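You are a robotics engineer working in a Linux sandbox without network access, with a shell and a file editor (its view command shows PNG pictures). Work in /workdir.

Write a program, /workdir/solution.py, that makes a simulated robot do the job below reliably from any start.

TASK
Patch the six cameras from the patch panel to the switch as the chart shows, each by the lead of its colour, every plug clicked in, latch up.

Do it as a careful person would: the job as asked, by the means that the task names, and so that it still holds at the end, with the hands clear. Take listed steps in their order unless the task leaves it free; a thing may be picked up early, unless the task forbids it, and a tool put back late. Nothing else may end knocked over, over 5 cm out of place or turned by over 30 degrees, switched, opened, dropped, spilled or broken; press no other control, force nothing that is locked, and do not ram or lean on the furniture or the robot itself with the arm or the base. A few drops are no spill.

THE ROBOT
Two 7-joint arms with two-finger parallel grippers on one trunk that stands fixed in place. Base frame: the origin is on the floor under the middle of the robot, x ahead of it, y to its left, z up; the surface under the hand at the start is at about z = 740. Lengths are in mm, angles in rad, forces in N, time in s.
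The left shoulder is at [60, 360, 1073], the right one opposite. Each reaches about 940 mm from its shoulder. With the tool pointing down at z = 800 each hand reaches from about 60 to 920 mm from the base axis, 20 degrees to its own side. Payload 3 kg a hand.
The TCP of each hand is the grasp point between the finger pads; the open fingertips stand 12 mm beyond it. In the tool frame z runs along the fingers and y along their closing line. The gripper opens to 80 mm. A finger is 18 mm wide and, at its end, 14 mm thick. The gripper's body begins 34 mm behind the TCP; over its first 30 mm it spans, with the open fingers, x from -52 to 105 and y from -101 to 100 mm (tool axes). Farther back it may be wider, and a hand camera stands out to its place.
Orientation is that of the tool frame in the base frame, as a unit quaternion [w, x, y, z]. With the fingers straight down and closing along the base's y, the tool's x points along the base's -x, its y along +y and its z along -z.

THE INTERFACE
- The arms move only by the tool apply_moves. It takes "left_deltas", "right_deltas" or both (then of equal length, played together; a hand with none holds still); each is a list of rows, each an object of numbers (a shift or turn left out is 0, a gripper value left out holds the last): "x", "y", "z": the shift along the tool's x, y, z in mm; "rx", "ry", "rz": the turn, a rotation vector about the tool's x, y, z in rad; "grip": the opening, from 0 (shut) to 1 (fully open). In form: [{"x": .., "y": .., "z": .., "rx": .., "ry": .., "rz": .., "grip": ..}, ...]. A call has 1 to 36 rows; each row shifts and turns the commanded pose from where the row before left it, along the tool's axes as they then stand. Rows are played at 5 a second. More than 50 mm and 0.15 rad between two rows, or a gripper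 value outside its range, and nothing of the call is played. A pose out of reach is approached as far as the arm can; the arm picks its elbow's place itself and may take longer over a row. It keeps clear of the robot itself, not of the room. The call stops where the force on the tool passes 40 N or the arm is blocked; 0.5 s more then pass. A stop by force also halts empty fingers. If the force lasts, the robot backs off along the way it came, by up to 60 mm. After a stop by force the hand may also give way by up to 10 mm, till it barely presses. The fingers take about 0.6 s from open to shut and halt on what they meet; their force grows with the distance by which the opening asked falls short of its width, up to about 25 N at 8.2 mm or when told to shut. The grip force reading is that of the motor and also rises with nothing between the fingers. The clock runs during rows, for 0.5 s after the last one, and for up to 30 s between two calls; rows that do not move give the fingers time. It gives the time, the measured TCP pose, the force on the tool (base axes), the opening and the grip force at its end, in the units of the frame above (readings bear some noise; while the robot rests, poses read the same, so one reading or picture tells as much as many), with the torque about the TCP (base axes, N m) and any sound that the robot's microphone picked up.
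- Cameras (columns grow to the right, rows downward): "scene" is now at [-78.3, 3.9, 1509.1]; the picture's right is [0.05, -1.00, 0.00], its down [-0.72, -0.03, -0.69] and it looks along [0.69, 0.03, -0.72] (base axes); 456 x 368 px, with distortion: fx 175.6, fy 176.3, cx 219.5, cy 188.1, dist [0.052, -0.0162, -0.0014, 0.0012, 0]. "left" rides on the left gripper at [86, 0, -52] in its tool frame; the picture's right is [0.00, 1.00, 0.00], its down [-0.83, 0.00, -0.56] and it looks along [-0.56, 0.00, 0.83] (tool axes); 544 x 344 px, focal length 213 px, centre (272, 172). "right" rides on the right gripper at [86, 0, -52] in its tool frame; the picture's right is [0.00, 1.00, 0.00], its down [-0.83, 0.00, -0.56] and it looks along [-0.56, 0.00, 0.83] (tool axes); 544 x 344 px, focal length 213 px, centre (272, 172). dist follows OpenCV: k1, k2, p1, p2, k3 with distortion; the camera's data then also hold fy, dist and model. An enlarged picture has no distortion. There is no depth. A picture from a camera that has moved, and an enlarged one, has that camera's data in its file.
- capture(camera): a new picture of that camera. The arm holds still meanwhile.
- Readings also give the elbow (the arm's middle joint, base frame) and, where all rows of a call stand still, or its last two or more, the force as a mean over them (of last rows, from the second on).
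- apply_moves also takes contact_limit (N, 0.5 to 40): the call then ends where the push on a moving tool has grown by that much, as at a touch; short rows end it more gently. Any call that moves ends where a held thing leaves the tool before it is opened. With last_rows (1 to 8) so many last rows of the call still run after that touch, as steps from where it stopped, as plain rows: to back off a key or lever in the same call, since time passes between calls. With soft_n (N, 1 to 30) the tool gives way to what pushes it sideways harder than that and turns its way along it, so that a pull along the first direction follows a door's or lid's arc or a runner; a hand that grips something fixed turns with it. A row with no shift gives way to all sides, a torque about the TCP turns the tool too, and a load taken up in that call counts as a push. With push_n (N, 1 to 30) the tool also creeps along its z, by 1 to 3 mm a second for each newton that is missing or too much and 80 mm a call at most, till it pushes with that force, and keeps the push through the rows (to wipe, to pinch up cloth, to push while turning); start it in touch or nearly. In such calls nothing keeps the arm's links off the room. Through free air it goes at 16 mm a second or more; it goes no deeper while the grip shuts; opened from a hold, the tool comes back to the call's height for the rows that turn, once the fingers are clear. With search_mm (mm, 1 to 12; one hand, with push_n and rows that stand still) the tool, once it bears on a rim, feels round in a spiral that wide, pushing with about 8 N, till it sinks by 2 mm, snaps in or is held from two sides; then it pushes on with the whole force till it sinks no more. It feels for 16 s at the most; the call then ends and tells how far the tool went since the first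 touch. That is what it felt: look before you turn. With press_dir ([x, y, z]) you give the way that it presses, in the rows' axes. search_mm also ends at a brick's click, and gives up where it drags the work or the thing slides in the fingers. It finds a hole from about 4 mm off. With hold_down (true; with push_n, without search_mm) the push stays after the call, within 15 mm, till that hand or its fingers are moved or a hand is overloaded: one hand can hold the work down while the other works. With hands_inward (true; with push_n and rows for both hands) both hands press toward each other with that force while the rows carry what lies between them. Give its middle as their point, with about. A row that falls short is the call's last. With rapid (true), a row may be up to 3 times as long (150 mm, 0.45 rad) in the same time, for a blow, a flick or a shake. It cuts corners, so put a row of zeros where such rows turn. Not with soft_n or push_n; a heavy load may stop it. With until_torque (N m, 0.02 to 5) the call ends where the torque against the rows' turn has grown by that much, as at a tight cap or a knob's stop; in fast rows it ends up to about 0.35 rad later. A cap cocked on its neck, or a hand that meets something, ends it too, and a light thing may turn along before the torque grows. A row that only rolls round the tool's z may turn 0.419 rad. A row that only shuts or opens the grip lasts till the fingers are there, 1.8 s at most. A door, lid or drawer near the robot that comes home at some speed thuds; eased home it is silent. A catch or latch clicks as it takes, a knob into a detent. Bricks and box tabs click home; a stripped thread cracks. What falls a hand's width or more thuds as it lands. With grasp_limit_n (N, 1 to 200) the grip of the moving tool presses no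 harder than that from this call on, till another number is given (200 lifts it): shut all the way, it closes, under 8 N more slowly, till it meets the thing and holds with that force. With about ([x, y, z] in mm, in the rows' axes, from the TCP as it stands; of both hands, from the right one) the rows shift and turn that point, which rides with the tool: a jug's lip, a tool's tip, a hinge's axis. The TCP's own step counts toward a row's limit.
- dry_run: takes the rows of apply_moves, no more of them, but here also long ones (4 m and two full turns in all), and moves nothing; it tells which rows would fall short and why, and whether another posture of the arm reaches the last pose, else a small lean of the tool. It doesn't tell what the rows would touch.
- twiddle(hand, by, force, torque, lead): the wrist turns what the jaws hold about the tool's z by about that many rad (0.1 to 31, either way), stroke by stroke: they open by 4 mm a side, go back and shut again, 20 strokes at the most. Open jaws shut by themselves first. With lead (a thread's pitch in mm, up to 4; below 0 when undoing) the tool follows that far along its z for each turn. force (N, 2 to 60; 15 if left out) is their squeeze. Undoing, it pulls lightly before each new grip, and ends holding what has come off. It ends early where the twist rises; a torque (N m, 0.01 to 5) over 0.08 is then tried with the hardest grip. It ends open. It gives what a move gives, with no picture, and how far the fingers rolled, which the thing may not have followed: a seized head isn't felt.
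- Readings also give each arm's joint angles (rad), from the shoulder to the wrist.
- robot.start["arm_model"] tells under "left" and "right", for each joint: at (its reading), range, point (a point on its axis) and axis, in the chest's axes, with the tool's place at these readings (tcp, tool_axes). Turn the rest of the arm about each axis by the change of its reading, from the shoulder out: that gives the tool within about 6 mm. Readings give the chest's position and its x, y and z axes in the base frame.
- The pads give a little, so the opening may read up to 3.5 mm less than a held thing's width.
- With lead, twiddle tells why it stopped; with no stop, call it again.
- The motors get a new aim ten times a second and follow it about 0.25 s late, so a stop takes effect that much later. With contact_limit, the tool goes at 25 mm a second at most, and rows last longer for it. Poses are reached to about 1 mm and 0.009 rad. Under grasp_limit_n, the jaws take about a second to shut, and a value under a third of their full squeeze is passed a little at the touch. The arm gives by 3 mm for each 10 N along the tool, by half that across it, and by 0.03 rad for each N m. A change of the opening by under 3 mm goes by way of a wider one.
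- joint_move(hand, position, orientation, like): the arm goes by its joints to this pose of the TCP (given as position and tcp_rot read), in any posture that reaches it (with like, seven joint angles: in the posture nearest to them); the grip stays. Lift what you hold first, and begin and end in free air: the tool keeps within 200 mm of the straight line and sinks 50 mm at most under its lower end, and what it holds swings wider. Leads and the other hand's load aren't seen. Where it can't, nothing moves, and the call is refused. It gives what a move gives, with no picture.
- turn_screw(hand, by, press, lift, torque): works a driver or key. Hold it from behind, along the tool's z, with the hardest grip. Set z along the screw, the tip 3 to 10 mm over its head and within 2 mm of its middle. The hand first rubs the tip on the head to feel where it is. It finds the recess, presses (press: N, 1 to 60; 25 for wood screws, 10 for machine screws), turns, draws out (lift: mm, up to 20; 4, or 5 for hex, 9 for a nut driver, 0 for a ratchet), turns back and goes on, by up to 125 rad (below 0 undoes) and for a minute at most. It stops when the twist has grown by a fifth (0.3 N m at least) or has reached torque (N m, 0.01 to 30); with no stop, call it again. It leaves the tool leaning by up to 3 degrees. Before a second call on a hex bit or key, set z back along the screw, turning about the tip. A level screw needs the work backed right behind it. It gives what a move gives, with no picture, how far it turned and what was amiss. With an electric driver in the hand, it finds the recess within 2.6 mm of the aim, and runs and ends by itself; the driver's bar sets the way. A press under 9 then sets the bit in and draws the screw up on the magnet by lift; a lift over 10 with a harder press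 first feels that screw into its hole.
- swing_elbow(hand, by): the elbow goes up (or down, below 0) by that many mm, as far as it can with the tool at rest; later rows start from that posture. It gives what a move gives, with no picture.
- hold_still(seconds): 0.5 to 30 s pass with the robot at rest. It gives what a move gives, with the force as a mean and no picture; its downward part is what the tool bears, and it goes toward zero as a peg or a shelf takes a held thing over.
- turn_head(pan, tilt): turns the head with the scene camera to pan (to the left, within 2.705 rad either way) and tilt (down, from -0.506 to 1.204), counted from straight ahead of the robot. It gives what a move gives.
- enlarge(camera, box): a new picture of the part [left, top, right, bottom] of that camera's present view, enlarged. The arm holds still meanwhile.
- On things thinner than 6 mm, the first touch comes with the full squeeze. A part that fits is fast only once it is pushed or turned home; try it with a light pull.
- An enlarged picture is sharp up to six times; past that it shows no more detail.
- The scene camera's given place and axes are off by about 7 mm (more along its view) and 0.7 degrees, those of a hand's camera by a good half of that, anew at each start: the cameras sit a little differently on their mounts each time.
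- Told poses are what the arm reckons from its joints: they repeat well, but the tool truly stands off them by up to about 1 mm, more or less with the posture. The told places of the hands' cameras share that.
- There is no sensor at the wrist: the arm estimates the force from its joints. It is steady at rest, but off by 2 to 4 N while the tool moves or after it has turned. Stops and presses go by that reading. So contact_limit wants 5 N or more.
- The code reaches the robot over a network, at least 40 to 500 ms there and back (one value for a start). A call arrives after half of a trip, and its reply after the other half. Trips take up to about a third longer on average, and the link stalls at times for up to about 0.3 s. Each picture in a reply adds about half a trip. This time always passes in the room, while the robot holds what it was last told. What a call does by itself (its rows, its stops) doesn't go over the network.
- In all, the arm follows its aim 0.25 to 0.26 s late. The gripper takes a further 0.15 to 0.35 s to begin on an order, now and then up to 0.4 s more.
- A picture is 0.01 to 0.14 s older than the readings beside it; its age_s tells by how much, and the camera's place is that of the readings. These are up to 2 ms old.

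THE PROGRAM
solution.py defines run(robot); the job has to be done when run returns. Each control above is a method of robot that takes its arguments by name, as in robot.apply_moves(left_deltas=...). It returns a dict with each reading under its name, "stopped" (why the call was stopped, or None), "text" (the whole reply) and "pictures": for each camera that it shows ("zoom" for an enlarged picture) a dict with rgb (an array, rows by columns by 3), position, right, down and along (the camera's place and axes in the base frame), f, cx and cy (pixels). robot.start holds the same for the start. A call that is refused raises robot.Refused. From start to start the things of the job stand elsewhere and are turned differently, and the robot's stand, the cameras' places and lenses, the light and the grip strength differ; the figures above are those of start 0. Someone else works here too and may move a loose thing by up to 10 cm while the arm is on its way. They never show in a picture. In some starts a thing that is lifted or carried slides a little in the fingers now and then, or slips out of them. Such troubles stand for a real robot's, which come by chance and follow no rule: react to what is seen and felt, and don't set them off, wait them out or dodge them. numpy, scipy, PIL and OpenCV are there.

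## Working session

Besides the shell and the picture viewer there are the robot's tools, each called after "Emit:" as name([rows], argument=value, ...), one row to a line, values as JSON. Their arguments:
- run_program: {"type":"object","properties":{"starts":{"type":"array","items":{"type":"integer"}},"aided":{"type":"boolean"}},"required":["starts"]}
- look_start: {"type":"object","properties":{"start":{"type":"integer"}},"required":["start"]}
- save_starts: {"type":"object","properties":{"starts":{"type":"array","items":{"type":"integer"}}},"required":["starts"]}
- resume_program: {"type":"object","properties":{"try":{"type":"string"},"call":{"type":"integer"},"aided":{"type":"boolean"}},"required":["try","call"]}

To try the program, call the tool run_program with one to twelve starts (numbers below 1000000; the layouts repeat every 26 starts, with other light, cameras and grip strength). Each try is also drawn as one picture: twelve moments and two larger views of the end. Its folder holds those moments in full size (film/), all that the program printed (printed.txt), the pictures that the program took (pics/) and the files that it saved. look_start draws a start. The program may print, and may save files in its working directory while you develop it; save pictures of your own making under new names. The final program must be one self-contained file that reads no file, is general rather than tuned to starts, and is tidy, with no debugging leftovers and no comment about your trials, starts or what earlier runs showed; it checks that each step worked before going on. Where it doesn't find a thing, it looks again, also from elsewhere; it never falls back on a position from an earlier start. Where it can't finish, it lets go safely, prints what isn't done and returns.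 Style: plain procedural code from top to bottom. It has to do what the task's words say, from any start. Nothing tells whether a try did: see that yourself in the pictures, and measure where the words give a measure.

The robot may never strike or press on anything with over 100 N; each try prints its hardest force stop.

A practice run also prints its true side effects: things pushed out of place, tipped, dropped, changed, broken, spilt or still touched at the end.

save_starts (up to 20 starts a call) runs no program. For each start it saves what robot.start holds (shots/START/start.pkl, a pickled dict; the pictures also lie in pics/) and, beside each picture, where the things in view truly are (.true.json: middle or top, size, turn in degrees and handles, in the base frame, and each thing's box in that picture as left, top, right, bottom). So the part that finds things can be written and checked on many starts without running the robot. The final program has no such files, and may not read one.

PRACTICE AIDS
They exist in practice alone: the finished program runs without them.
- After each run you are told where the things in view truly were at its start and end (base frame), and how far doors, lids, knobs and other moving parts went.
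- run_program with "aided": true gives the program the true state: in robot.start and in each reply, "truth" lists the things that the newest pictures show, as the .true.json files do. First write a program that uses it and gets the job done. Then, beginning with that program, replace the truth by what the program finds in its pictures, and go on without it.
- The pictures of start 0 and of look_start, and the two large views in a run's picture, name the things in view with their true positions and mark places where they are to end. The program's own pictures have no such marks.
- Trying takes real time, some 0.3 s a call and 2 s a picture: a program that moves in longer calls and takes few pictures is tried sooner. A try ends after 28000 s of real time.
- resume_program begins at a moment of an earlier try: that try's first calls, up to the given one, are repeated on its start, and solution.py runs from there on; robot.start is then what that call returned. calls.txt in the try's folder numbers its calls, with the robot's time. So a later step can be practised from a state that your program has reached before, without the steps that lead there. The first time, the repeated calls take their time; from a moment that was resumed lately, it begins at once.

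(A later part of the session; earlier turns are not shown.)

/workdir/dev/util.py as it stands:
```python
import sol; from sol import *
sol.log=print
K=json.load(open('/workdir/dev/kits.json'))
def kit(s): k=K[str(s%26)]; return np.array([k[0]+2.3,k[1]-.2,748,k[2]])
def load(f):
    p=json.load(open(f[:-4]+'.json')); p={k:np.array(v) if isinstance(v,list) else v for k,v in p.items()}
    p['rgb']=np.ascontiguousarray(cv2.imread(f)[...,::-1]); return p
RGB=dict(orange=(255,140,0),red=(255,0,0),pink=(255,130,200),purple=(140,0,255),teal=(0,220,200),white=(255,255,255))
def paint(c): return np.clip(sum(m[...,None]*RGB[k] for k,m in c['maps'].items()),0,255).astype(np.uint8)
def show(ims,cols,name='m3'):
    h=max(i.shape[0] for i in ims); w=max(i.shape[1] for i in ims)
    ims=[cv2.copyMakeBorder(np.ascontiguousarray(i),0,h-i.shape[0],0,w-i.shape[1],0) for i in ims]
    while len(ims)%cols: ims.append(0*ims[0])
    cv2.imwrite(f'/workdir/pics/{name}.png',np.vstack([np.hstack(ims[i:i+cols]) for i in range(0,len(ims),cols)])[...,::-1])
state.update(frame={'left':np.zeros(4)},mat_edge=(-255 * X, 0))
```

```bash
cd /workdir/dev; cat src/65_setup.py src/70_looking.py src/75_laying.py
```

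```text
# ---------------------------------------------------------------- getting to know the place

def find_cabinet():
    """Set both hands' frames roughly on the cabinet. Gives the picture that showed it, or None."""
    park('right', 340)
    for pose in (FRONT_VIEW, [-150, -20, 160, -10, 30], [-150, 80, 160, 0, 30], [-260, 0, 180, 0, 35]):
        move('left', (pose, 45), opening=80, rest=2)
        picture = picture_of('left', OPEN_VIEW)
        fit, frame = search_cabinet(picture, state['mount']['left'], state['frame']['left'][2])
        log('cabinet', round(float(fit), 2), frame)  #dev
        if fit > .42:
            state['frame'] = {hand: frame for hand in SIDE}
            return picture
    return None


def calibrate(hand):
    """Fit a hand's frame and camera mount to its pads and the jacks; give the labels of its own jacks, or None."""
    side, guess, old_mount = SIDE[hand], state['frame']['left'], state['mount'][hand]
    own = np.arange(PANEL_JACKS) if hand == 'left' else np.arange(PANEL_JACKS, len(JACKS))
    park(OTHER[hand])
    move(hand, ([-130, 90 * side, 230, 0, 35], 45), opening=80, rest=2)
    picture, (place, axes) = picture_of(hand, [112, 142, 432, 344]), told(hand)
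    corners = np.array([[.7, -width_of(hand) / 2, 16], [.7, width_of(hand) / 2, 16]])
    pads, sightings = (picture, place + corners @ axes.T, find_pads(picture)), []
    frame, mount = fit_frame(guess, pads, sightings)
    for x, y, z, yaw, pitch in ([-55, 100, 150, 0, 5], [-65, 140, 115, -40, 20], [-65, 60, 115, 30, 20],
                                [-35, 105, 100, 0, 35]):
        move(hand, ([x, y * side, z, yaw * side, pitch], 30), rest=2)
        picture = picture_of(hand, OPEN_VIEW)
        found = [find_rims(placed(picture, frame + [shift, 0, 0, 0], mount), 10) for shift in (0, -10, 10)]
        sightings.append((picture, *max(found, key=lambda rims: len(rims[0]))))
        state['frame'][hand], state['mount'][hand] = frame, mount = fit_frame(guess, pads, sightings)
    log('calibrated', hand, [len(s[1]) for s in sightings], frame.round(2).tolist(), mount.round(2).tolist()); keep('cal_' + hand, (guess, pads, sightings))  #dev
    if sum(len(places) for _, places, _ in sightings) < 16:
        state['frame'][hand], state['mount'][hand] = guess, old_mount
        return None
    high = placed(sightings[0][0], frame, mount)
    mat = sample(high, high['rgb'], grid(0 * X, -X, side * Y, np.arange(40, 130), np.arange(0, 220)))
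    state['grey'][hand] = chroma(np.median(mat, (0, 1)))
    labels = []
    for jacks in np.split(own, 2):
        camera = look(hand, grid(RIM_Z * Z, Y, Z, JACKS[jacks[[0, -1]]] + [14, -14], np.array([10, 24])))
        labels += [label_of(camera, jack) for jack in jacks]
    return labels


def read_chart(hand, labels):
    """The two jacks of each colour, or None if the chart cannot be read."""
    park(OTHER[hand])
    for pose in ([-110, -20, 215, 0, 35], [-60, -40, 200, 0, 40], [-160, 0, 240, 0, 35]):
        move(hand, (pose, 30), rest=2)
        entries = []
        for shift in CHART_HALVES:
            camera = look(hand, grid(CHART_FOOT, -Y, CHART_UP, np.array([-200, -8]) + shift, np.array([40, 135])))
            entries += [chart_entry(camera, CHART_FOOT - shift * Y + way * CHART_UP) for way in CHART_ROWS]
        chart, fit = match_chart(entries, labels)
        if fit > .8:
            return chart
    return None


def label_strip(camera, wider=0, taller=0):
    """The band of the cabinet's face that bears the labels."""
    return face_view(camera, np.arange(-225. - wider, 226 + wider), np.arange(-30. - taller, -9 + taller))


def follow_cabinet():
    """Look at the cabinet from the front. If it has been shifted, move the frames along and give True."""
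    travel('left', FRONT_VIEW, opening=80, rest=2)
    picture, frame = picture_of('left', OPEN_VIEW), state['frame']['left']
    keep('follow', (picture, frame, state['mount']['left'], state.get('label_strip')))  #dev

    def fits(shift, reach=0):
        strip = label_strip(placed(picture, frame + shift, state['mount']['left']), reach)
        return cv2.matchTemplate(strip, state['label_strip'], cv2.TM_CCOEFF_NORMED)[0]

    shifts = np.array(list(itertools.product(range(-111, 112, 3), [0.], [0], range(-20, 21))))
    shift = max(shifts, key=lambda shift: fits(shift, 110).max())
    shift[:3] += (fits(shift, 110).argmax() - 110) * ahead(frame[3] + shift[3] - 90)
    fit, shift = climb(lambda shift: fits(shift)[0], shift, np.diag([2, 1, 0, .5]))
    log('  FOLLOW', shift, '%.2f' % fit)  #dev
    shifted = fit > .6 and np.any(abs(shift) > [5, 2, 1, .7])
    if shifted:
        state['frame'], state['alarms'] = {hand: state['frame'][hand] + shift for hand in SIDE}, 0
    return shifted


def cabinet_stayed(hand):
    """Whether a parked hand sees the labels on its side where they were. After three false alarms it is not asked."""
    if state['alarms'] >= 3:
        return True
    camera = look(hand, grid(RIM_Z * Z, SIDE[hand] * Y, Z, np.array([60, 260]), np.array([0, 40])))
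    first = 0 if hand == 'left' else 320
    seen, known = label_strip(camera, 35, 10)[:, first:first + 200], state['label_strip'][:, first:first + 130]
    _, fit, _, spot = cv2.minMaxLoc(cv2.matchTemplate(seen, known, cv2.TM_CCOEFF_NORMED))
    stayed = fit > .5 and np.abs(np.array(spot) - [35, 10]).max() < 5
    log('   glance', hand, '%.2f' % fit, spot[0] - 35, spot[1] - 10); stayed or (log('  CAUGHT_SHIFT'), keep('glance', (camera, seen, known)))  #dev
    state['alarms'] += not stayed
    return stayed


# ---------------------------------------------------------------- looking for plugs

def survey(hand, x=-250, y=0):
    """A wide picture of the leads on and near a hand's side of the table."""
    for _ in range(4):
        travel(hand, [x, y * SIDE[hand], 300, -90 * SIDE[hand], -22], rest=2)
        if cabinet_stayed(OTHER[hand]):
            break
        follow_cabinet()
    camera = placed(picture_of(hand, [100, 0, 444, 217]), state['frame'][hand], state['mount'][hand])
    keep('survey', (camera, state['grey'][hand], state['frame'][hand], state['truth']))  #dev
    state['mat_edge'] = find_mat_edge(camera, state['grey'][hand])
    state['overview'] = with_maps(camera, state['grey'][hand])
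    return state['overview']


def in_a_jack(colour, plug):
    """Whether what seems a loose plug is rather the lead's seated one."""
    return plug[0] > -60 and any(abs(plug[1] - JACKS[jack]) < 40 for jack in state['seated'] & {*state['chart'][colour]})


def loose_plugs(colour, count, mistakes):
    """Where count plugs of a lead seem to lie, apart from the places that were mistaken for one."""
    own, found = state['owner'][colour], []
    for hand, viewpoint in itertools.product((own, OTHER[own]), [(-250, 0), (-190, 150)]):
        sightings = sorted(found + search_plugs(survey(hand, *viewpoint), colour), key=lambda seen: -seen[0])
        found = []
        for score, plug in sightings:
            others = mistakes + [kept for _, kept in found]
            if not in_a_jack(colour, plug) and all(np.linalg.norm(plug[:2] - other[:2]) > 12 for other in others):
                found.append((score, plug))
        log('  seen', colour, *['%.2f %s' % (a, p[[0, 1, 3]].astype(int)) for a, p in found[:4]])  #dev
        if sum(score > .48 for score, _ in found) >= count:
            break
    return [plug for _, plug in found[:count]]


def stereo(hand, place, yaw, pitch=0, **options):
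    """Two close pictures of a place, taken side by side."""
    cameras = []
    for aside in (-35, 35):
        travel(hand, np.r_[(place + aside * ahead(yaw + 90))[:2], 125, yaw, pitch], rest=2)
        corners = grid(place, ahead(yaw), ahead(yaw + 90), np.array([-70, 70]), np.array([-60, 60]))
        cameras.append(with_maps(look(hand, corners), state['grey'][hand], **options))
    return cameras


def inspect(hand, colour, guess, yaw, pitch=0):
    """Look closely at what seemed a plug. Gives its pose, or None, and the two cameras."""
    cameras = stereo(hand, guess[:3] - 15 * ahead(guess[3]), yaw, pitch)
    keep('inspect_' + colour, ([{k: v for k, v in c.items() if k != 'maps'} for c in cameras], state['grey'][hand], state['frame'][hand], state['truth'], guess))  #dev
    plug, fit = best_plug(cameras, colour, guess)
    log('  inspected', colour, plug, 'fit %.2f' % fit, 'guess', guess[[0, 1, 3]], true_plug(hand, colour, plug))  #dev
    return (plug if fit > .25 and not in_a_jack(colour, plug) else None), cameras


def best_plug(cameras, colour, guess):
    """The plug near a guess, whichever way round it lies, and its likeness."""
    seen = [plug for _, plug in search_plugs(cameras[1], colour) if np.linalg.norm(plug[:2] - guess[:2]) < 25]
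    starts = [guess, guess + [0, 0, 0, 180, 0, 0]] + seen[:1]
    plug, fit = max((fit_plug(cameras, colour, start) for start in starts), key=lambda found: found[1])
    plug[3] = wrapped(plug[3], guess[3])
    return plug, fit


def seat_of(jack):
    return np.array([SEATED_X, JACKS[jack], JACK_Z, 0, 0, 0])


def hand_for(jack):
    return min(SIDE, key=lambda hand: np.linalg.norm(from_shoulder(hand, seat_of(jack))))


def plug_in_jack(colour, jack):
    """The plug of that colour that sticks in a jack, however far, or None."""
    cameras = stereo(hand_for(jack), seat_of(jack)[:3] - 30 * X, 0, 12, up_to_x=55)
    near = [around(camera, seat_of(jack)) for camera in cameras]

    def filled(plug):
        return np.mean([camera['maps'][colour][drawn(camera, plug) == 1].mean() for camera in near])

    shifts = itertools.product(range(-14, 3), (-1, 0, 1), (-1, 0, 1))
    plug = max((seat_of(jack) + np.r_[shift, 0, 0, 0] for shift in shifts), key=filled)
    log('  in jack', colour, jack, (plug - seat_of(jack))[:3], '%.2f' % filled(plug)); keep('jack_%s_%d' % (colour, jack), ([{k: v for k, v in c.items() if k != 'maps'} for c in cameras], state['grey'][hand_for(jack)]))  #dev
    return plug if filled(plug) > .6 else None


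# ---------------------------------------------------------------- laying leads out

def easy_yaw(hand, heading):
    """Of the two yaws that set the fingers across a heading, the one that suits the wrist."""
    return wrapped(2 * heading, -120 * SIDE[hand]) / 2


def come_down(hand, pose, opening, short=2):
    """Lower the fingers from above to a pose, the last bit slowly. True if they stop no more than that short of it."""
    if (travel(hand, raised(pose), opening=opening) and cabinet_stayed(OTHER[hand])
            and move(hand, (raised(pose, max(pose[2] + 22, 62 if pose[0] > -100 else 0)), 20))):
        move(hand, (pose + [0, 0, 4, 0, 0], 5), (pose, 1.4), contact_limit=12)
        return pose_of(hand)[2] < pose[2] + short
    return False


def let_go(hand, room=0 * X):
    """Open the fingers and rise. A cable that springs back would ride up on a finger, so that one makes room."""
    grip(hand, FREE_OPENING)
    if np.linalg.norm(room) > 4:
        nudge(hand, room / 2 + 3 * Z, 8, opening=FREE_OPENING + np.linalg.norm(room), rest=2)
    nudge(hand, 18 * Z, 4, contact_limit=10)
    if state['seated'] and pose_of(hand)[0] > LOOPS_X:
        rise(hand)
    grip(hand, 70)
    rise(hand)


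def put_down(hand, start):
    """Lower what the hand has brought from start till the ground bears its whole weight, and let go."""
    end = pose_of(hand)
    across = ahead(end[3] + 90)
    room = np.clip((start - end)[:3] @ across / 4, -30, 30) * across
    footprint = grid(end[:3], across, ahead(end[3]), np.array([-28, 28]), np.array([-10, 10]))
    low = lowest(ground_at(np.array([footprint, footprint + room])).max(), end[4]) + .4
    if not move(hand, (raised(end, low + 9), 12), (raised(end, low), 3), contact_limit=12):
        move(hand, (raised(end, low), 2), contact_limit=12)
    let_go(hand, room)


def cable_spot(cameras, colour, plug, turn, back):
    """A free spot [x, y, z, heading] on the cable about that far behind a boot, and the hand's pose there."""
    cable = trace_cable(cameras, colour, np.r_[plug[:3] - 26 * plug_axes(plug)[:, 0], plug[3]])
    choices = []
    for index, spot in enumerate(cable[min(1, len(cable) - 1):]):
        ground = ground_at(grid(spot[:3], X, Y, np.array([-22, 22]), np.array([-22, 22]))).max()
        pose = np.r_[spot[:2], max(lowest(ground, 0), spot[2] + 5), spot[3] + turn, 0]
        cost = crowding(cameras, colour, spot, CABLE_OPENING) + abs(6 * index - back) / 600
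        if not clears_cabinet(pose) and abs(wrapped(spot[3])) < 60:
            pose[3], cost = wrapped(spot[3]), cost + .03
        choices.append((cost + (not clears_cabinet(pose)), spot, pose))
    log('  cable', len(cable), np.array([100 * c[0] for c in choices]).astype(int), min(choices, key=lambda choice: choice[0])[1])  #dev
    return min(choices, key=lambda choice: choice[0])[1:]


def swing(pose, plug, goal):
    """Poses that take a hand along with a plug to goal, round the bend of its lead."""
    poses = []
    bend, new_bend = (end[:3] * [1, 1, 0] - LEG * ahead(end[3]) for end in (plug, goal))
    for share in (1 / 3, 2 / 3, 1):
        turn = share * (goal[3] - plug[3])
        place = bend + share * (new_bend - bend) + turned(np.radians(turn) * Z) @ (pose[:3] - bend)
        poses.append(np.r_[place, pose[3] + turn, pose[4]])
    return poses


def rake(hand, spot, plug, goal):
    """With shut fingers, draw a cable out from where the hand has no room to grasp it."""
    place = spot[:3] - 12 * ahead(spot[3]) + 17 * X
    pose = np.array([min(place[0], -48 if state['seated'] else -25), place[1], 15.6, 0, 28])
    if come_down(hand, pose, 0):
        way = swing(pose - [9, 0, 0, 0, 0], plug, goal)
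        move(hand, *[(np.r_[stop[:3], 0, 28], 8) for stop in way], contact_limit=10)
    nudge(hand, [3, 0, 20], 10)
    rise(hand)


def lay_out(hand, cameras, colour, plug, goal, back=0):
    """Take a plug by its cable, about that far back from the boot, and lay it down at goal."""
    midway = (plug[3] + goal[3]) / 2
    spot, pose = cable_spot(cameras, colour, plug, easy_yaw(hand, midway) - midway, back)
    if not clears_cabinet(pose):
        rake(hand, spot, plug, goal)
        return
    if not (come_down(hand, pose, CABLE_OPENING, short=5) and 1.5 < grip(hand, 0) < 7):
        log('  FAILED cable', width_of(hand))  #dev
        let_go(hand)
        return
    height = pose[2] + (45 if state['seated'] else 12)
    for heading in np.linspace(goal[3], plug[3], 4):
        way = [raised(stop, height) for stop in swing(pose, plug, np.r_[goal[:3], heading])]
        if abs(heading - plug[3]) < 70 or in_reach(hand, *way):
            break
    if state['seated']:
        for stop in [raised(pose, height)] + way:
            if not feel_to(hand, stop, 12, 10):
                break
    else:
        move(hand, (raised(pose, height), 12), *[(stop, 25) for stop in way])
    put_down(hand, pose)


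def pull_free(colour, jack, goal):
    """Fetch a plug from among the seated ones by its cable; the lead's other plug sits in jack. False if none is there."""
    line = grid(-130 * X, Y, X, np.arange(-330, 331), np.zeros(1))
    crossings = line[np.max([shown_at([survey(hand)], colour, line) for hand in SIDE], 0) > .7]
    log('  crossings', crossings[:, 1].astype(int))  #dev
    if not len(crossings) or np.ptp(crossings[:, 1]) < 35:
        return False
    place = max(crossings, key=lambda crossing: abs(crossing[1] - JACKS[jack]))
    hand = hand_near(place)
    cameras = stereo(hand, place - 20 * X, 0)
    spot = cable_near(cameras, colour, place)
    log('  PULL', spot); keep('pull', ([{k: v for k, v in c.items() if k != 'maps'} for c in cameras], state['grey'][hand]))  #dev
    handle = np.r_[spot[:3] + 26 * ahead(spot[3]), spot[3], 0, 0]
    lay_out(hand, cameras, colour, handle, np.r_[goal[:3] - 80 * ahead(goal[3]), goal[3]])
    return True


def draw_out(colour, goals):
    """Lay a lead's plugs at their goals, the outer one first, till both are seen to lie that far out."""
    mistakes = []
    for _ in range(5):
        guesses = sorted(loose_plugs(colour, 2, mistakes), key=lambda plug: plug[0])
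        behind = [(guess, goal) for guess, goal in zip(guesses, goals) if guess[0] > goal[0] + 27]
        if not behind:
            return
        log('SPREAD', colour, 't', state['reading']['t'])  #dev
        guess, goal = behind[0]
        hand, guess[3] = hand_near(goal), wrapped(guess[3], goal[3])
        plug, cameras = inspect(hand, colour, guess, easy_yaw(hand, guess[3]))
        if plug is None:
            mistakes.append(guess)
        else:
            lay_out(hand, cameras, colour, plug, goal)


def spread(hand):
    """Fan out the leads on a hand's side toward the robot, and note how far out each lies."""
    camera, side = survey(hand), SIDE[hand]
    seen = [(plug[0], colour) for colour in COLOURS for score, plug in search_plugs(camera, colour)[:1]
            if score > .42 and plug[1] * side > 0]
    for (_, colour), places in zip(sorted(seen), FAN):
        state['owner'][colour], state['lies_at'][colour] = hand, places[1][0]
        draw_out(colour, [np.array([x, y * side, 0, heading * side]) for x, y, heading in places])
```

```bash
cd /workdir/dev; cat src/80_plugging.py src/90_job.py; cat inj2.py; cat e7.py; cat build.py
```

```text
# ---------------------------------------------------------------- plugging in

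def boot_pose(plug, turn, lean):
    """The pose that holds a plug's boot. turn is the yaw against the plug; the fingers lean toward its tip."""
    lean = np.clip(lean + plug[4], -16, 16)
    above = lowest(max(ground_at(plug) - plug[2], -5.6), lean)
    place = plug[:3] + above * (Z - np.tan(np.radians(lean)) * ahead(plug[3]))
    return np.r_[place, plug[3] + turn, -lean if turn else lean]


def carried(pose, plug, goal):
    """The hand's pose once the plug, which it holds at pose, lies level at goal."""
    offset = (pose[:3] - plug[:3]) @ plug_axes(np.r_[plug[:5], 0]) * [1, 0, 1]
    turn = 180 * round((pose[3] - plug[3]) / 180)
    return np.r_[goal[:3] + plug_axes(goal) @ offset, goal[3] + turn, pose[4] + (plug[4] if turn else -plug[4])]


def choose_hold(plug, jack):
    """A hand, turn and lean with which both the plug and the jack are in reach, or None."""
    nearer = 'left' if jack < PANEL_JACKS else 'right'
    for hand in (nearer, OTHER[nearer]):
        park(OTHER[hand])
        for turn, lean in itertools.product((0, -180 * SIDE[hand]), (15,) if cramped(hand, plug) else (8, 15)):
            pose = boot_pose(plug, turn, lean)
            home = carried(pose, plug, seat_of(jack))
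            overturned = raised(pose) + [0, 0, 0, 6 * np.sign(plug[3]), 0]
            way = overturned, pose, raised(pose), raised(home), home + [12, 0, 0, 0, 0]
            if clears_cabinet(pose) and in_reach(hand, *way):
                return hand, turn, lean
    return None


def holds_boot(hand):
    return 11 < width_of(hand) < 14


def push_home(hand, home, search):
    """Push the held plug toward its jack, feeling round that far. True if it goes in and withstands a pull."""
    way_in, clicks = state['aim'][hand][1].T @ ahead(state['frame'][hand][3]), state['clicks']
    play(hand, [{'x': 0}], state['aim'][hand], push_n=7, search_mm=search, press_dir=way_in.tolist())
    deepest = pose_of(hand)
    nudge(hand, -5 * X, .6, contact_limit=7)
    log('  FELT', hand, 'yaw', round(home[3]), 'click', state['clicks'] > clicks, 'off', deepest - home, 'pulled %.1f' % (deepest[0] - pose_of(hand)[0]), 'w', width_of(hand))  #dev
    inside = state['clicks'] > clicks or deepest[0] > home[0] - 3 and np.abs(deepest - home)[1:3].max() < 5
    if not inside or pose_of(hand)[0] < deepest[0] - 2.8:
        return False
    move(hand, (deepest, 1))
    return True


def feel_into(hand, home, tries):
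    """Bring the held plug down before its jack and try so many spots till it is in."""
    if not move(hand, (home + [-26, 0, 16, 0, 0], 14), (home + [-26, 0, 0, 0, 0], 5)):
        return False
    for search, lift in ((3, 0), (5, 0), (5, 3), (5, -3))[:tries]:
        move(hand, (home + [-17, 0, lift, 0, 0], 4), rest=1, contact_limit=10)
        if holds_boot(hand) and push_home(hand, home, search):
            return True
        back = np.r_[home[0] - 26, pose_of(hand)[1:3], home[3:]]
        if not (holds_boot(hand) and move(hand, (back, 3), contact_limit=10)):
            break
    return False


def slide_off(hand):
    """Leave a seated plug. Its neighbours give the fingers no room to open, so they go slack and slide up first."""
    grip(hand, 0, grasp_limit_n=1)
    above = raised(pose_of(hand), JACK_Z + 26)
    for _ in range(8):
        if move(hand, (above, 3), contact_limit=11) or pose_of(hand)[2] > above[2] - 5:
            break
    if pose_of(hand)[2] < above[2] - 5 or _ > 2: log('  CAUGHT')  #dev
    grip(hand, 70, grasp_limit_n=200)
    rise(hand)


def take_plug(hand, pose):
    if come_down(hand, pose, BOOT_OPENING) and grip(hand, 0) and holds_boot(hand):
        return True
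    log('  FAILED to take; width', width_of(hand))  #dev
    let_go(hand)
    return False


def lay_aside(hand, taken_at, goal):
    """Put a held plug down at goal, turned back toward how it was taken as far as the wrist needs."""
    start = pose_of(hand)
    move(hand, (raised(start), 15), contact_limit=12)
    choices = [raised(np.r_[goal[:3], yaw, goal[4]]) for yaw in np.linspace(goal[3], taken_at[3], 4)]
    move(hand, (next((pose for pose in choices if in_reach(hand, pose)), raised(taken_at)), 25), contact_limit=12)
    put_down(hand, start)


def plug_in(hand, colour, plug, jack, refuge):
    """Click the plug that was just taken into its jack. If it does not go in, lay it down at refuge."""
    pose, width, clicks = as_pose(hand, *state['aim'][hand]), width_of(hand), state['clicks']
    home = carried(pose, plug, seat_of(jack))
    arrived = move(hand, (pose + [0, 0, 15, 0, 0], 8), (raised(pose), 20), (raised(home - [26, 0, 0, 0, 0]), 25), rest=2)
    may_have_slid = width_of(hand) < width - .15
    ready = arrived and holds_boot(hand) and cabinet_stayed(OTHER[hand])
    pushed_in = ready and feel_into(hand, home, 1 if may_have_slid else 4)
    at_jack = np.linalg.norm((pose_of(hand) - home)[:3]) < 16
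    log('  DONE' if pushed_in else '  FAILED to plug in', 'width', width, width_of(hand), 'at jack', at_jack)  #dev
    in_hand = width_of(hand) > 1.5 and not at_jack
    if at_jack:
        slide_off(hand)
    elif in_hand:
        lay_aside(hand, pose, carried(pose, plug, refuge))
    else:
        let_go(hand)
    if pushed_in and state['clicks'] > clicks:
        state['seated'].add(jack)
        return
    follow_cabinet()
    if not in_hand:
        check_jack(colour, jack)


def check_jack(colour, jack):
    """Look whether a jack holds its plug. One that sticks there but is not fast is pushed home by its cable."""
    plug, hand = plug_in_jack(colour, jack), hand_for(jack)
    if plug is None or plug[0] < SEATED_X - 4:
        state['seated'].discard(jack)
    if plug is not None and jack not in state['seated']:
        pose = np.r_[plug[:3] + [-29, 0, 7], 0, 12]
        if (come_down(hand, pose, CABLE_OPENING) and 1.5 < grip(hand, 0) < 9
                and push_home(hand, carried(pose, plug, seat_of(jack)), 1)):
            state['seated'].add(jack)
        grip(hand, CABLE_OPENING)
        rise(hand)


def patch(colour):
    """Work on a lead till it sits in both of its jacks, or the tries run out."""
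    jacks, mistakes, missed, backs = state['chart'][colour], [], False, itertools.cycle((0, 0, 80, 0, 40))
    for _ in range(10):
        if state['reading']['t'] > 2800: return  #dev
        empty = [jack for jack in jacks if jack not in state['seated']]
        if empty: log('PATCH', colour, empty, 't', state['reading']['t']); keep('state', {k: v for k, v in state.items() if k not in ('robot', 'overview')})  #dev
        guesses = loose_plugs(colour, len(empty), mistakes) if empty else []
        if not guesses:
            return
        guess = max(guesses, key=lambda plug: plug[0])
        # The plug turns toward the cabinet away from the side on which the rest of its lead lies.
        if len(empty) == 2:
            side = SIDE[state['owner'][colour]]
            jack = empty[side < 0]
        else:
            jack = empty[0]
            side = -1 if jack < PANEL_JACKS else 1
        guess[3] = wrapped(guess[3], -80 * side)
        hold = choose_hold(guess, jack)
        log('  hold', hold, 'jack', jack)  #dev
        hand = hold[0] if hold else hand_near(guess)
        view = boot_pose(guess, hold[1], hold[2] * cramped(hand, guess))[3:] if hold else [easy_yaw(hand, guess[3])]
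        plug, cameras = inspect(hand, colour, guess, *view)
        at_ease = STRETCHED * [1, 1, 1, side, 1, 1]
        if len(empty) == 2:
            at_ease = np.r_[guess[:3], side * min(side * guess[3], -115), 0, 0]
        if plug is None:
            pulled = len(empty) == 1 and pull_free(colour, sum(jacks) - jack, at_ease)
            mistakes = [] if pulled else mistakes + [guess]
            continue
        mistakes = []
        log('  crowding %.2f' % crowding(cameras, colour, plug, BOOT_OPENING))  #dev
        awkward = abs(plug[4]) > 18 or abs(plug[5]) > 40 or crowding(cameras, colour, plug, BOOT_OPENING) > .035
        refuge = free_place(state['overview'], at_ease)
        if awkward or missed or not hold:
            lay_out(hand, cameras, colour, plug, refuge, next(backs))
            missed = False
        elif take_plug(hand, boot_pose(plug, *hold[1:])):
            plug_in(hand, colour, plug, jack, plug if len(empty) == 2 else refuge)
        else:
            missed = True



# ---------------------------------------------------------------- the job

def get_ready():
    """Find the cabinet, calibrate both hands and read the chart. Gives the chart, or None."""
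    for _ in range(3):
        picture = find_cabinet()
        panel_labels = picture and calibrate('left')
        switch_labels = panel_labels and calibrate('right')
        chart = switch_labels and read_chart('right', panel_labels + switch_labels)
        if chart:
            state['label_strip'] = label_strip(placed(picture, state['frame']['left'], state['mount']['left']))
            if not follow_cabinet():
                return chart
    return None


def in_order(chart):
    """The leads nearest to the cabinet first; of two, the one whose loop will reach less over the other."""
    def rank(colour):
        return -state['lies_at'][colour], max(-SIDE[state['owner'][colour]] * JACKS[chart[colour]])
    return sorted(chart, key=rank)


def run(robot):
    state.update(robot=robot, reading=robot.start, grey={}, seated=set(), clicks=0, alarms=0,
                 mount={hand: np.zeros(6) for hand in SIDE},
                 frame={hand: np.array([760., 0, 748, 0]) for hand in SIDE},
                 owner=dict.fromkeys(COLOURS, 'left'), lies_at=dict.fromkeys(COLOURS, 0))
    state['aim'] = {hand: told(hand) for hand in SIDE}
    chart = state['chart'] = get_ready()
    log(chart)  #dev
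    if not chart:
        print('Nothing is patched: the cabinet or its chart could not be made out.')
        return
    for hand in ('right', 'left'):
        spread(hand)
    follow_cabinet()
    colour_of = {jack: colour for colour, jacks in chart.items() for jack in jacks}
    for _ in range(3):
        for colour in in_order(chart):
            patch(colour)
        log('CHECK t', state['reading']['t'])  #dev
        follow_cabinet()
        for jack in sorted(colour_of):
            check_jack(colour_of[jack], jack)
        missing = sorted(set(colour_of) - state['seated'])
        if not missing:
            break
    survey('right'); survey('left')  #dev
    for hand in SIDE:
        park(hand)
    for jack in missing:
        place = f'panel jack {jack + 1}' if jack < PANEL_JACKS else f'switch port {jack - PANEL_JACKS + 1}'
        print(f'Not done: the {colour_of[jack]} lead is not in {place}, counted from the left.')
    if not missing:
        print('All six leads are patched; every plug is fast and shows in its jack.')
    log('END', sorted(state['seated']), state['reading']['t'])  #dev


# dev: spoil the frames at some moment, as if everything had been moved; drop plugs late in the carry
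import sys
_rng = np.random.default_rng(int(os.getcwd().split('start')[-1]))
_shifts = {'plug_in': {int(_rng.integers(12))}, 'come_down': {int(_rng.integers(22))}}
_drops = {'plug_in': set(_rng.choice(13, 2, replace=False))}
_count, _count2, _move, _stayed = {'plug_in': -1}, {'plug_in': -1, 'come_down': -1}, move, cabinet_stayed
def cabinet_stayed(hand):
    who = sys._getframe(1).f_code.co_name
    if who in _count2:
        _count2[who] += 1
        if _count2[who] in _shifts[who]:
            shift = np.r_[_rng.uniform(15, 100) * ahead(_rng.uniform(0, 360)), _rng.uniform(-8, 8)]
            log('  INJECTSHIFT', shift)
            state['frame'] = {h: state['frame'][h] + shift for h in SIDE}
    return _stayed(hand)
def move(hand, *stops, **options):
    who = sys._getframe(1).f_code.co_name
    if who in _count:
        _count[who] += 1
        if _count[who] in _drops[who]:
            share = _rng.uniform(.6, 1)
            part = stops[1][0] + share * (stops[-1][0] - stops[1][0])
            log('  INJECT%d' % (10 * share))
            _move(hand, *stops[:2], (part, 25)); grip(hand, 40); grip(hand, 40)
            nudge(hand, 15 * Z, 10); grip(hand, 0)
            return False
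    return _move(hand, *stops, **options)


def run(robot):
    import glob
    src = open('/workdir/dev/resume_from').read().strip()
    ss = [pickle.load(open(f, 'rb')) for f in sorted(glob.glob('/workdir/runs/%s_start%s/k*_state.pkl' % (src, os.getcwd().split('start')[-1])))]
    state.update(min(ss, key=lambda s: abs(s['reading']['t'] - robot.start['t'])))
    state.update(robot=robot, kept=0, alarms=0, mat_edge=(-255 * X, 0), chart={'orange': [0, 7], 'purple': [1, 9], 'red': [2, 6], 'white': [3, 11], 'pink': [4, 8], 'teal': [5, 12]})
    state['reading'] = robot.hold_still(seconds=.5)
    state['aim'] = {hand: told(hand) for hand in SIDE}
    colour = next(c for c in in_order(state['chart']) if set(state['chart'][c]) - state['seated'])
    patch(colour)
    survey('right'); survey('left')
    log('END', sorted(state['seated']), state['reading']['t'])
import sys, glob, re
# build.py [final] [extra files...]
args = sys.argv[1:]; final = 'final' in args
text = ''.join(open(f).read() for f in sorted(glob.glob('/workdir/dev/src/*.py')))
if final: text = ''.join(l for l in text.splitlines(True) if not l.rstrip().endswith('#dev'))
else: open('/workdir/dev/sol.py', 'w').write(text)
text = text.rstrip('\n') + '\n' + ''.join(open(f).read() for f in args if f.endswith('.py'))
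if 'lib' not in args: open('/workdir/solution.py', 'w').write(text)
compile(text, 'solution.py', 'exec'); print(len(text.splitlines()), 'lines')
```

```bash
cd /workdir/dev; python3 story.py '033*30*' | head -60; cat sv.py; cat kk.py; python3 sv.py 3 .9 033_30:54,57,60,66,140,148
```

```text
033_start30 ste ste sor sor sor sre INJECTSHIFT [ 13.3 -64.    0.    5.9] CAUGHT_SHIFT CAUGHT_SHIFT FOLLOW[-13.1, 64.0, 0.0, -5.9, 0.97] sre sre spu spu swh swh spi spi | pi4,8@472 | pi8@519 INJECTSHIFT [33.  27.2  0.  -1.6] CAUGHT_SHIFT NOPLUG(12.5) FOLLOW[-33.6, -27.4, 0.0, 1.6, 0.98] | pi8@576 NOTAKE | pi8@610 LAY | pi8@649 fit42 NOTAKE | pi8@679 fit44 LAY | pi8@717 LAY | pi8@754 LAY | pi8@791 LAY | pi8@828 LAY | re2,6@866 | re2@903 LAY | re2@944 | wh3,11@989 LAY NOCABLE | wh3,11@1013 LAY | wh3,11@1046 | wh11@1095 LAY | wh11@1134 INJECT8 NOPLUG(0.0) jack11(2,0.09) | wh11@1194 NOHOLD fit40 LAY | wh11@1258 | or0,7@1307 | or0@1346 LAY | or0@1387 | te5,12@1433 INJECT7 NOPLUG(0.0) jack12(-14,0.00) | te5,12@1488 LAY | te5,12@1525 LAY | te5,12@1556 LAY | te5,12@1585 x | te5@1661 x x x x NOPLUG(12.5) FOLLOW[1.2, 0.2, 0.0, 0.1, 0.98] | te5@1780 x NOPLUG(12.5) | te5@1862 NOTAKE | te5@1900 LAY | te5@1938 NOTAKE | pu1,9@1968 | pu9@2005 | CHECK@2050 FOLLOW[1.3, 0.5, 0.0, 0.0, 0.98] jack5(2,0.00) jack8(2,0.00) jack12(-9,0.77) x | pi8@2126 LAY | pi8@2164 fit27 LAY | pi8@2203 LAY | pi8@2242 fit35 LAY | pi8@2282 fit39 LAY | pi8@2322 fit42 LAY | pi8@2362 fit36 NOTAKE | pi8@2393 fit37 LAY | pi8@2432 LAY | pi8@2470 fit44 NOTAKE | te5,12@2498 NOHOLD LAY | te5,12@2543 NOTAKE | te5,12@2571 LAY | te5,12@2623 LAY | te5,12@2654 LAY | te5,12@2684 fit43 LAY | te5,12@2728 x x x x NOPLUG(12.5) FOLLOW[2.2, 0.2, 0.0, 0.1, 0.98] | CHECK@2873 FOLLOW[2.0, 0.2, 0.0, 0.1, 0.98] jack5(2,0.00) jack8(2,0.00) jack12(-14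,0.00) | CHECK@2934 FOLLOW[2.2, 0.4, 0.0, 0.1, 0.98] jack5(-14,0.00) jack8(2,0.00) jack12(-14,0.00) | END@3003

# sv.py cols scale run_start:k[,k..] ...   shows kept pictures (p suffix: painted map)
import sys,glob
sys.path.insert(0,'/workdir/dev')
from util import *
cols,sc=int(sys.argv[1]),float(sys.argv[2]); ims=[]
for a in sys.argv[3:]:
    r,ks=a.split(':'); d='/workdir/runs/'+r.replace('_','_start')
    if ks[0]=='S':
        fs=sorted(glob.glob(d+'/k*survey.pkl')); ks=','.join(f.split('/k')[-1].split('_')[0] for f in eval('fs[%s]'%ks[1:].replace(';',':')))
    for k in ks.split(','):
        f,=glob.glob(d+'/k%03d_*.pkl'%int(k.rstrip('p'))); t=pickle.load(open(f,'rb'))
        c=t[0][0] if isinstance(t[0],list) else t[0]
        for im in [c['rgb']]+([paint(with_maps(c,t[1]))] if 'p' in k else []):
            if 'survey' in f: im=sample(c,im,grid(0*X,-Y,-X,np.arange(-340,340,1.25),np.arange(-10,470,1.4)))
            im=cv2.resize(im,None,fx=sc,fy=sc,interpolation=cv2.INTER_AREA); cv2.putText(im,r+':'+k,(3,12),0,.45,(255,255,0),1); ims.append(im)
show(ims,cols)
import sys
for a in sys.argv[1:]:
    r,t=a.split(':'); on=0; out=[]
    for l in open('/workdir/runs/%s/log.txt'%r.replace('_','_start')):
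        if l[:5] in('PATCH','CHECK','SPREA'): on=abs(float(l.split()[-1])-float(t))<1.1
        if on and 'kept' in l: out.append(l.split()[1])
    print(a,*out)
```

View /workdir/pics/m3.png

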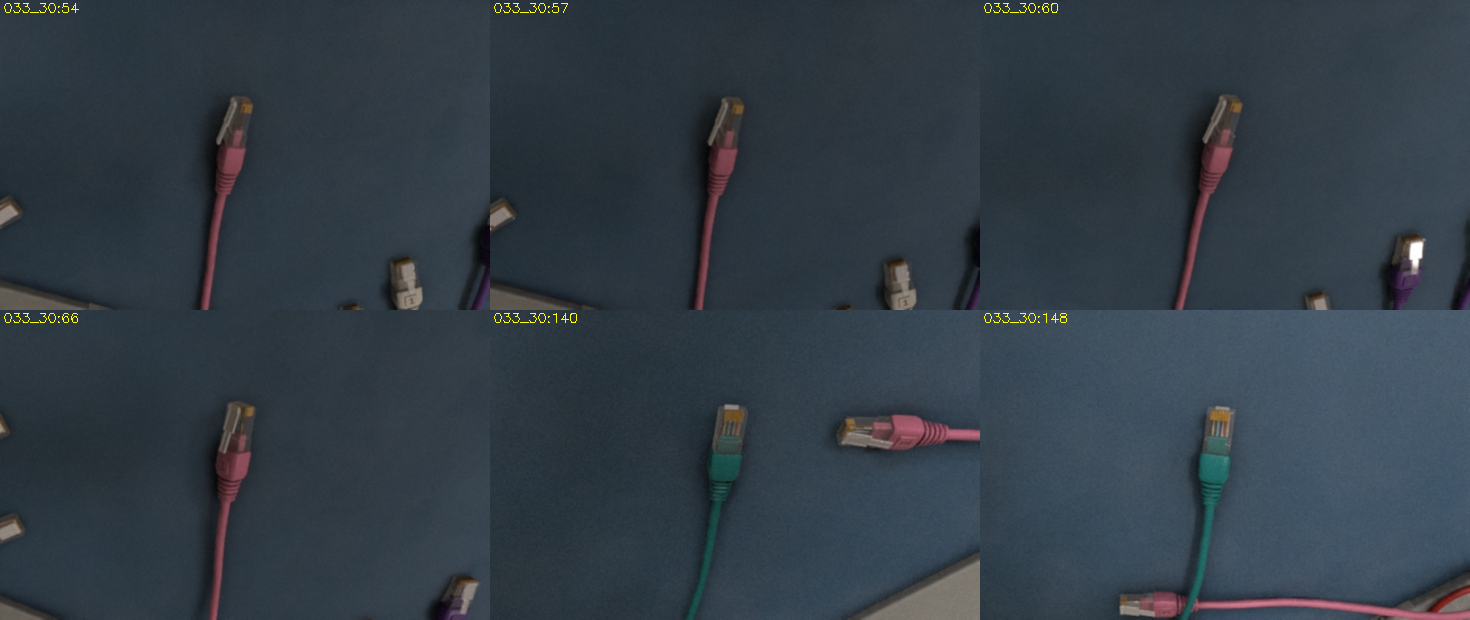

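```bash
cd /workdir/dev; python3 kk.py 033_30:472 033_30:519 033_30:576 033_30:649 033_30:1433 033_30:1488 033_30:1525 033_30:1556 033_30:1585 033_30:1661 033_30:1780; python3 seg.py 033_30 519 612 f | cut -c1-200
```

```text
033_30:472 k044_state k045_survey k046_inspect_pink
033_30:519 k047_state k048_survey k049_inspect_pink k050_glance k051_follow
033_30:576 k052_state k053_survey k054_inspect_pink
033_30:649 k058_state k059_survey k060_inspect_pink
033_30:1433 k119_state k120_survey k121_inspect_teal k122_follow k123_jack_teal_12
033_30:1488 k124_state k125_survey k126_inspect_teal
033_30:1525 k127_state k128_survey k129_inspect_teal
033_30:1556 k130_state k131_survey k132_inspect_teal
033_30:1585 k133_state k134_survey k135_inspect_teal k136_follow k137_jack_teal_12
033_30:1661 k138_state k139_survey k140_inspect_teal k141_follow
033_30:1780 k142_state k143_survey k144_inspect_teal k145_follow
 l 522.4 [-250 -0 300 -90 -22] F[0 -3 0] w 69.8
 glance right 0.74 0 1
 seen pink 0.76 [-223 92 -110] 0.47 [-123 246 30] 0.45 [-158 212 -120] 0.44 [-57 238 70]
 l 526.5 [-200 400 250 -0 0] F[1 -1 -0] w 69.8
 hold ('right', 180, 8) jack 8
 r 530.0 [-186 94 125 70 0] F[-1 -2 -0] w 69.4
 r 531.5 [-252 118 125 70 -0] F[0 -1 -0] w 69.4
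 inspected pink [-221.7 95.1 4.2 -111.5 0. 0. ] fit 0.79 guess [-223.8 92.2 -110. ]
 crowding 0.00
 r 534.5 [-221 96 100 68 -8] F[0 -1 1] w 21.4
 glance left 0.90 -1 -1
 r 536.0 [-221 96 36 68 -8] F[-1 -2 2] w 21.4
 r 537.9 [-221 96 14 68 -8] F[0 1 -2] w 21.4
 r 539.1 [-221 96 14 68 -8] F[0 0 -1] w 12.5
 r 544.3 [-41 -52 100 180 -8] F[1 1 1] w 12.5
 INJECTSHIFT [33. 27.2 0. -1.6]
 glance left 0.33 5 -2
 CAUGHT_SHIFT
 FAILED to plug in width 12.5 12.5 at jack False
 r 545.1 [-73 -82 100 182 -8] F[0 0 -0] w 12.5
 r 559.2 [-399 -1 100 25 -8] F[-1 0 -2] w 12.5
 r 563.7 [-399 -1 6 25 -8] F[-1 1 1] w 12.5
 r 564.9 [-399 -1 6 25 -8] F[-0 1 1] w 25.7
 r 566.2 [-392 -14 9 25 -8] F[-0 0 0] w 55.8
 r 567.8 [-392 -14 27 25 -8] F[1 -0 -1] w 55.8
 r 568.9 [-393 -14 27 25 -8] F[1 -0 -1] w 69.4
 r 570.3 [-393 -14 100 25 -8] F[0 0 -0] w 69.4
 r 573.0 [-200 -400 250 -0 0] F[0 1 -2] w 69.4
 l 575.8 [-200 -20 200 0 30] F[1 -1 1] w 79.6
 FOLLOW [-33.6 -27.4 0. 1.6] 0.98
PATCH pink [8] t 575.8
 r 584.3 [-200 -400 250 0 0] F[2 2 -1] w 69.4
 l 588.1 [-250 -0 300 -90 -22] F[0 -2 -1] w 79.6
 glance right 0.79 0 0
 seen pink 0.74 [-371 -7 -160] 0.50 [-251 141 -180] 0.49 [-256 128 110] 0.48 [-258 27 10]
 l 592.2 [-200 400 250 -0 -0] F[2 -1 1] w 79.6
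 hold ('right', 180, 8) jack 8
 r 595.4 [-345 -35 125 20 0] F[1 1 -1] w 69.4
 r 596.9 [-369 31 125 20 -0] F[1 -0 -0] w 69.4
 inspected pink [-370. -6.5 -3. -160. -13. -2.9] fit 0.45 guess [-371.5 -7.1 -160. ]
 crowding 0.00
 r 600.0 [-371 -7 100 20 5] F[1 1 -1] w 22.2
 glance left 0.90 -1 0
 r 601.5 [-371 -7 28 20 5] F[-0 1 0] w 22.2
 r 603.5 [-371 -7 6 20 5] F[0 0 -0] w 22.2
 r 604.4 [-371 -7 6 20 5] F[0 0 0] w 9.0
 FAILED to take; width 9.0
 r 605.5 [-371 -7 6 20 5] F[0 0 -0] w 26.1
 r 607.1 [-371 -7 24 20 5] F[1 -1 0] w 26.1
 r 608.8 [-371 -7 24 20 5] F[1 -0 0] w 70.2
 r 610.1 [-371 -6 100 20 5] F[2 0 -0] w 70.2
PATCH pink [8] t 610.1
```

```bash
cd /workdir/dev; python3 sv.py 3 .95 033_30:48,53,59,120,125,128,131,134,139
```

```text
(no output)
```

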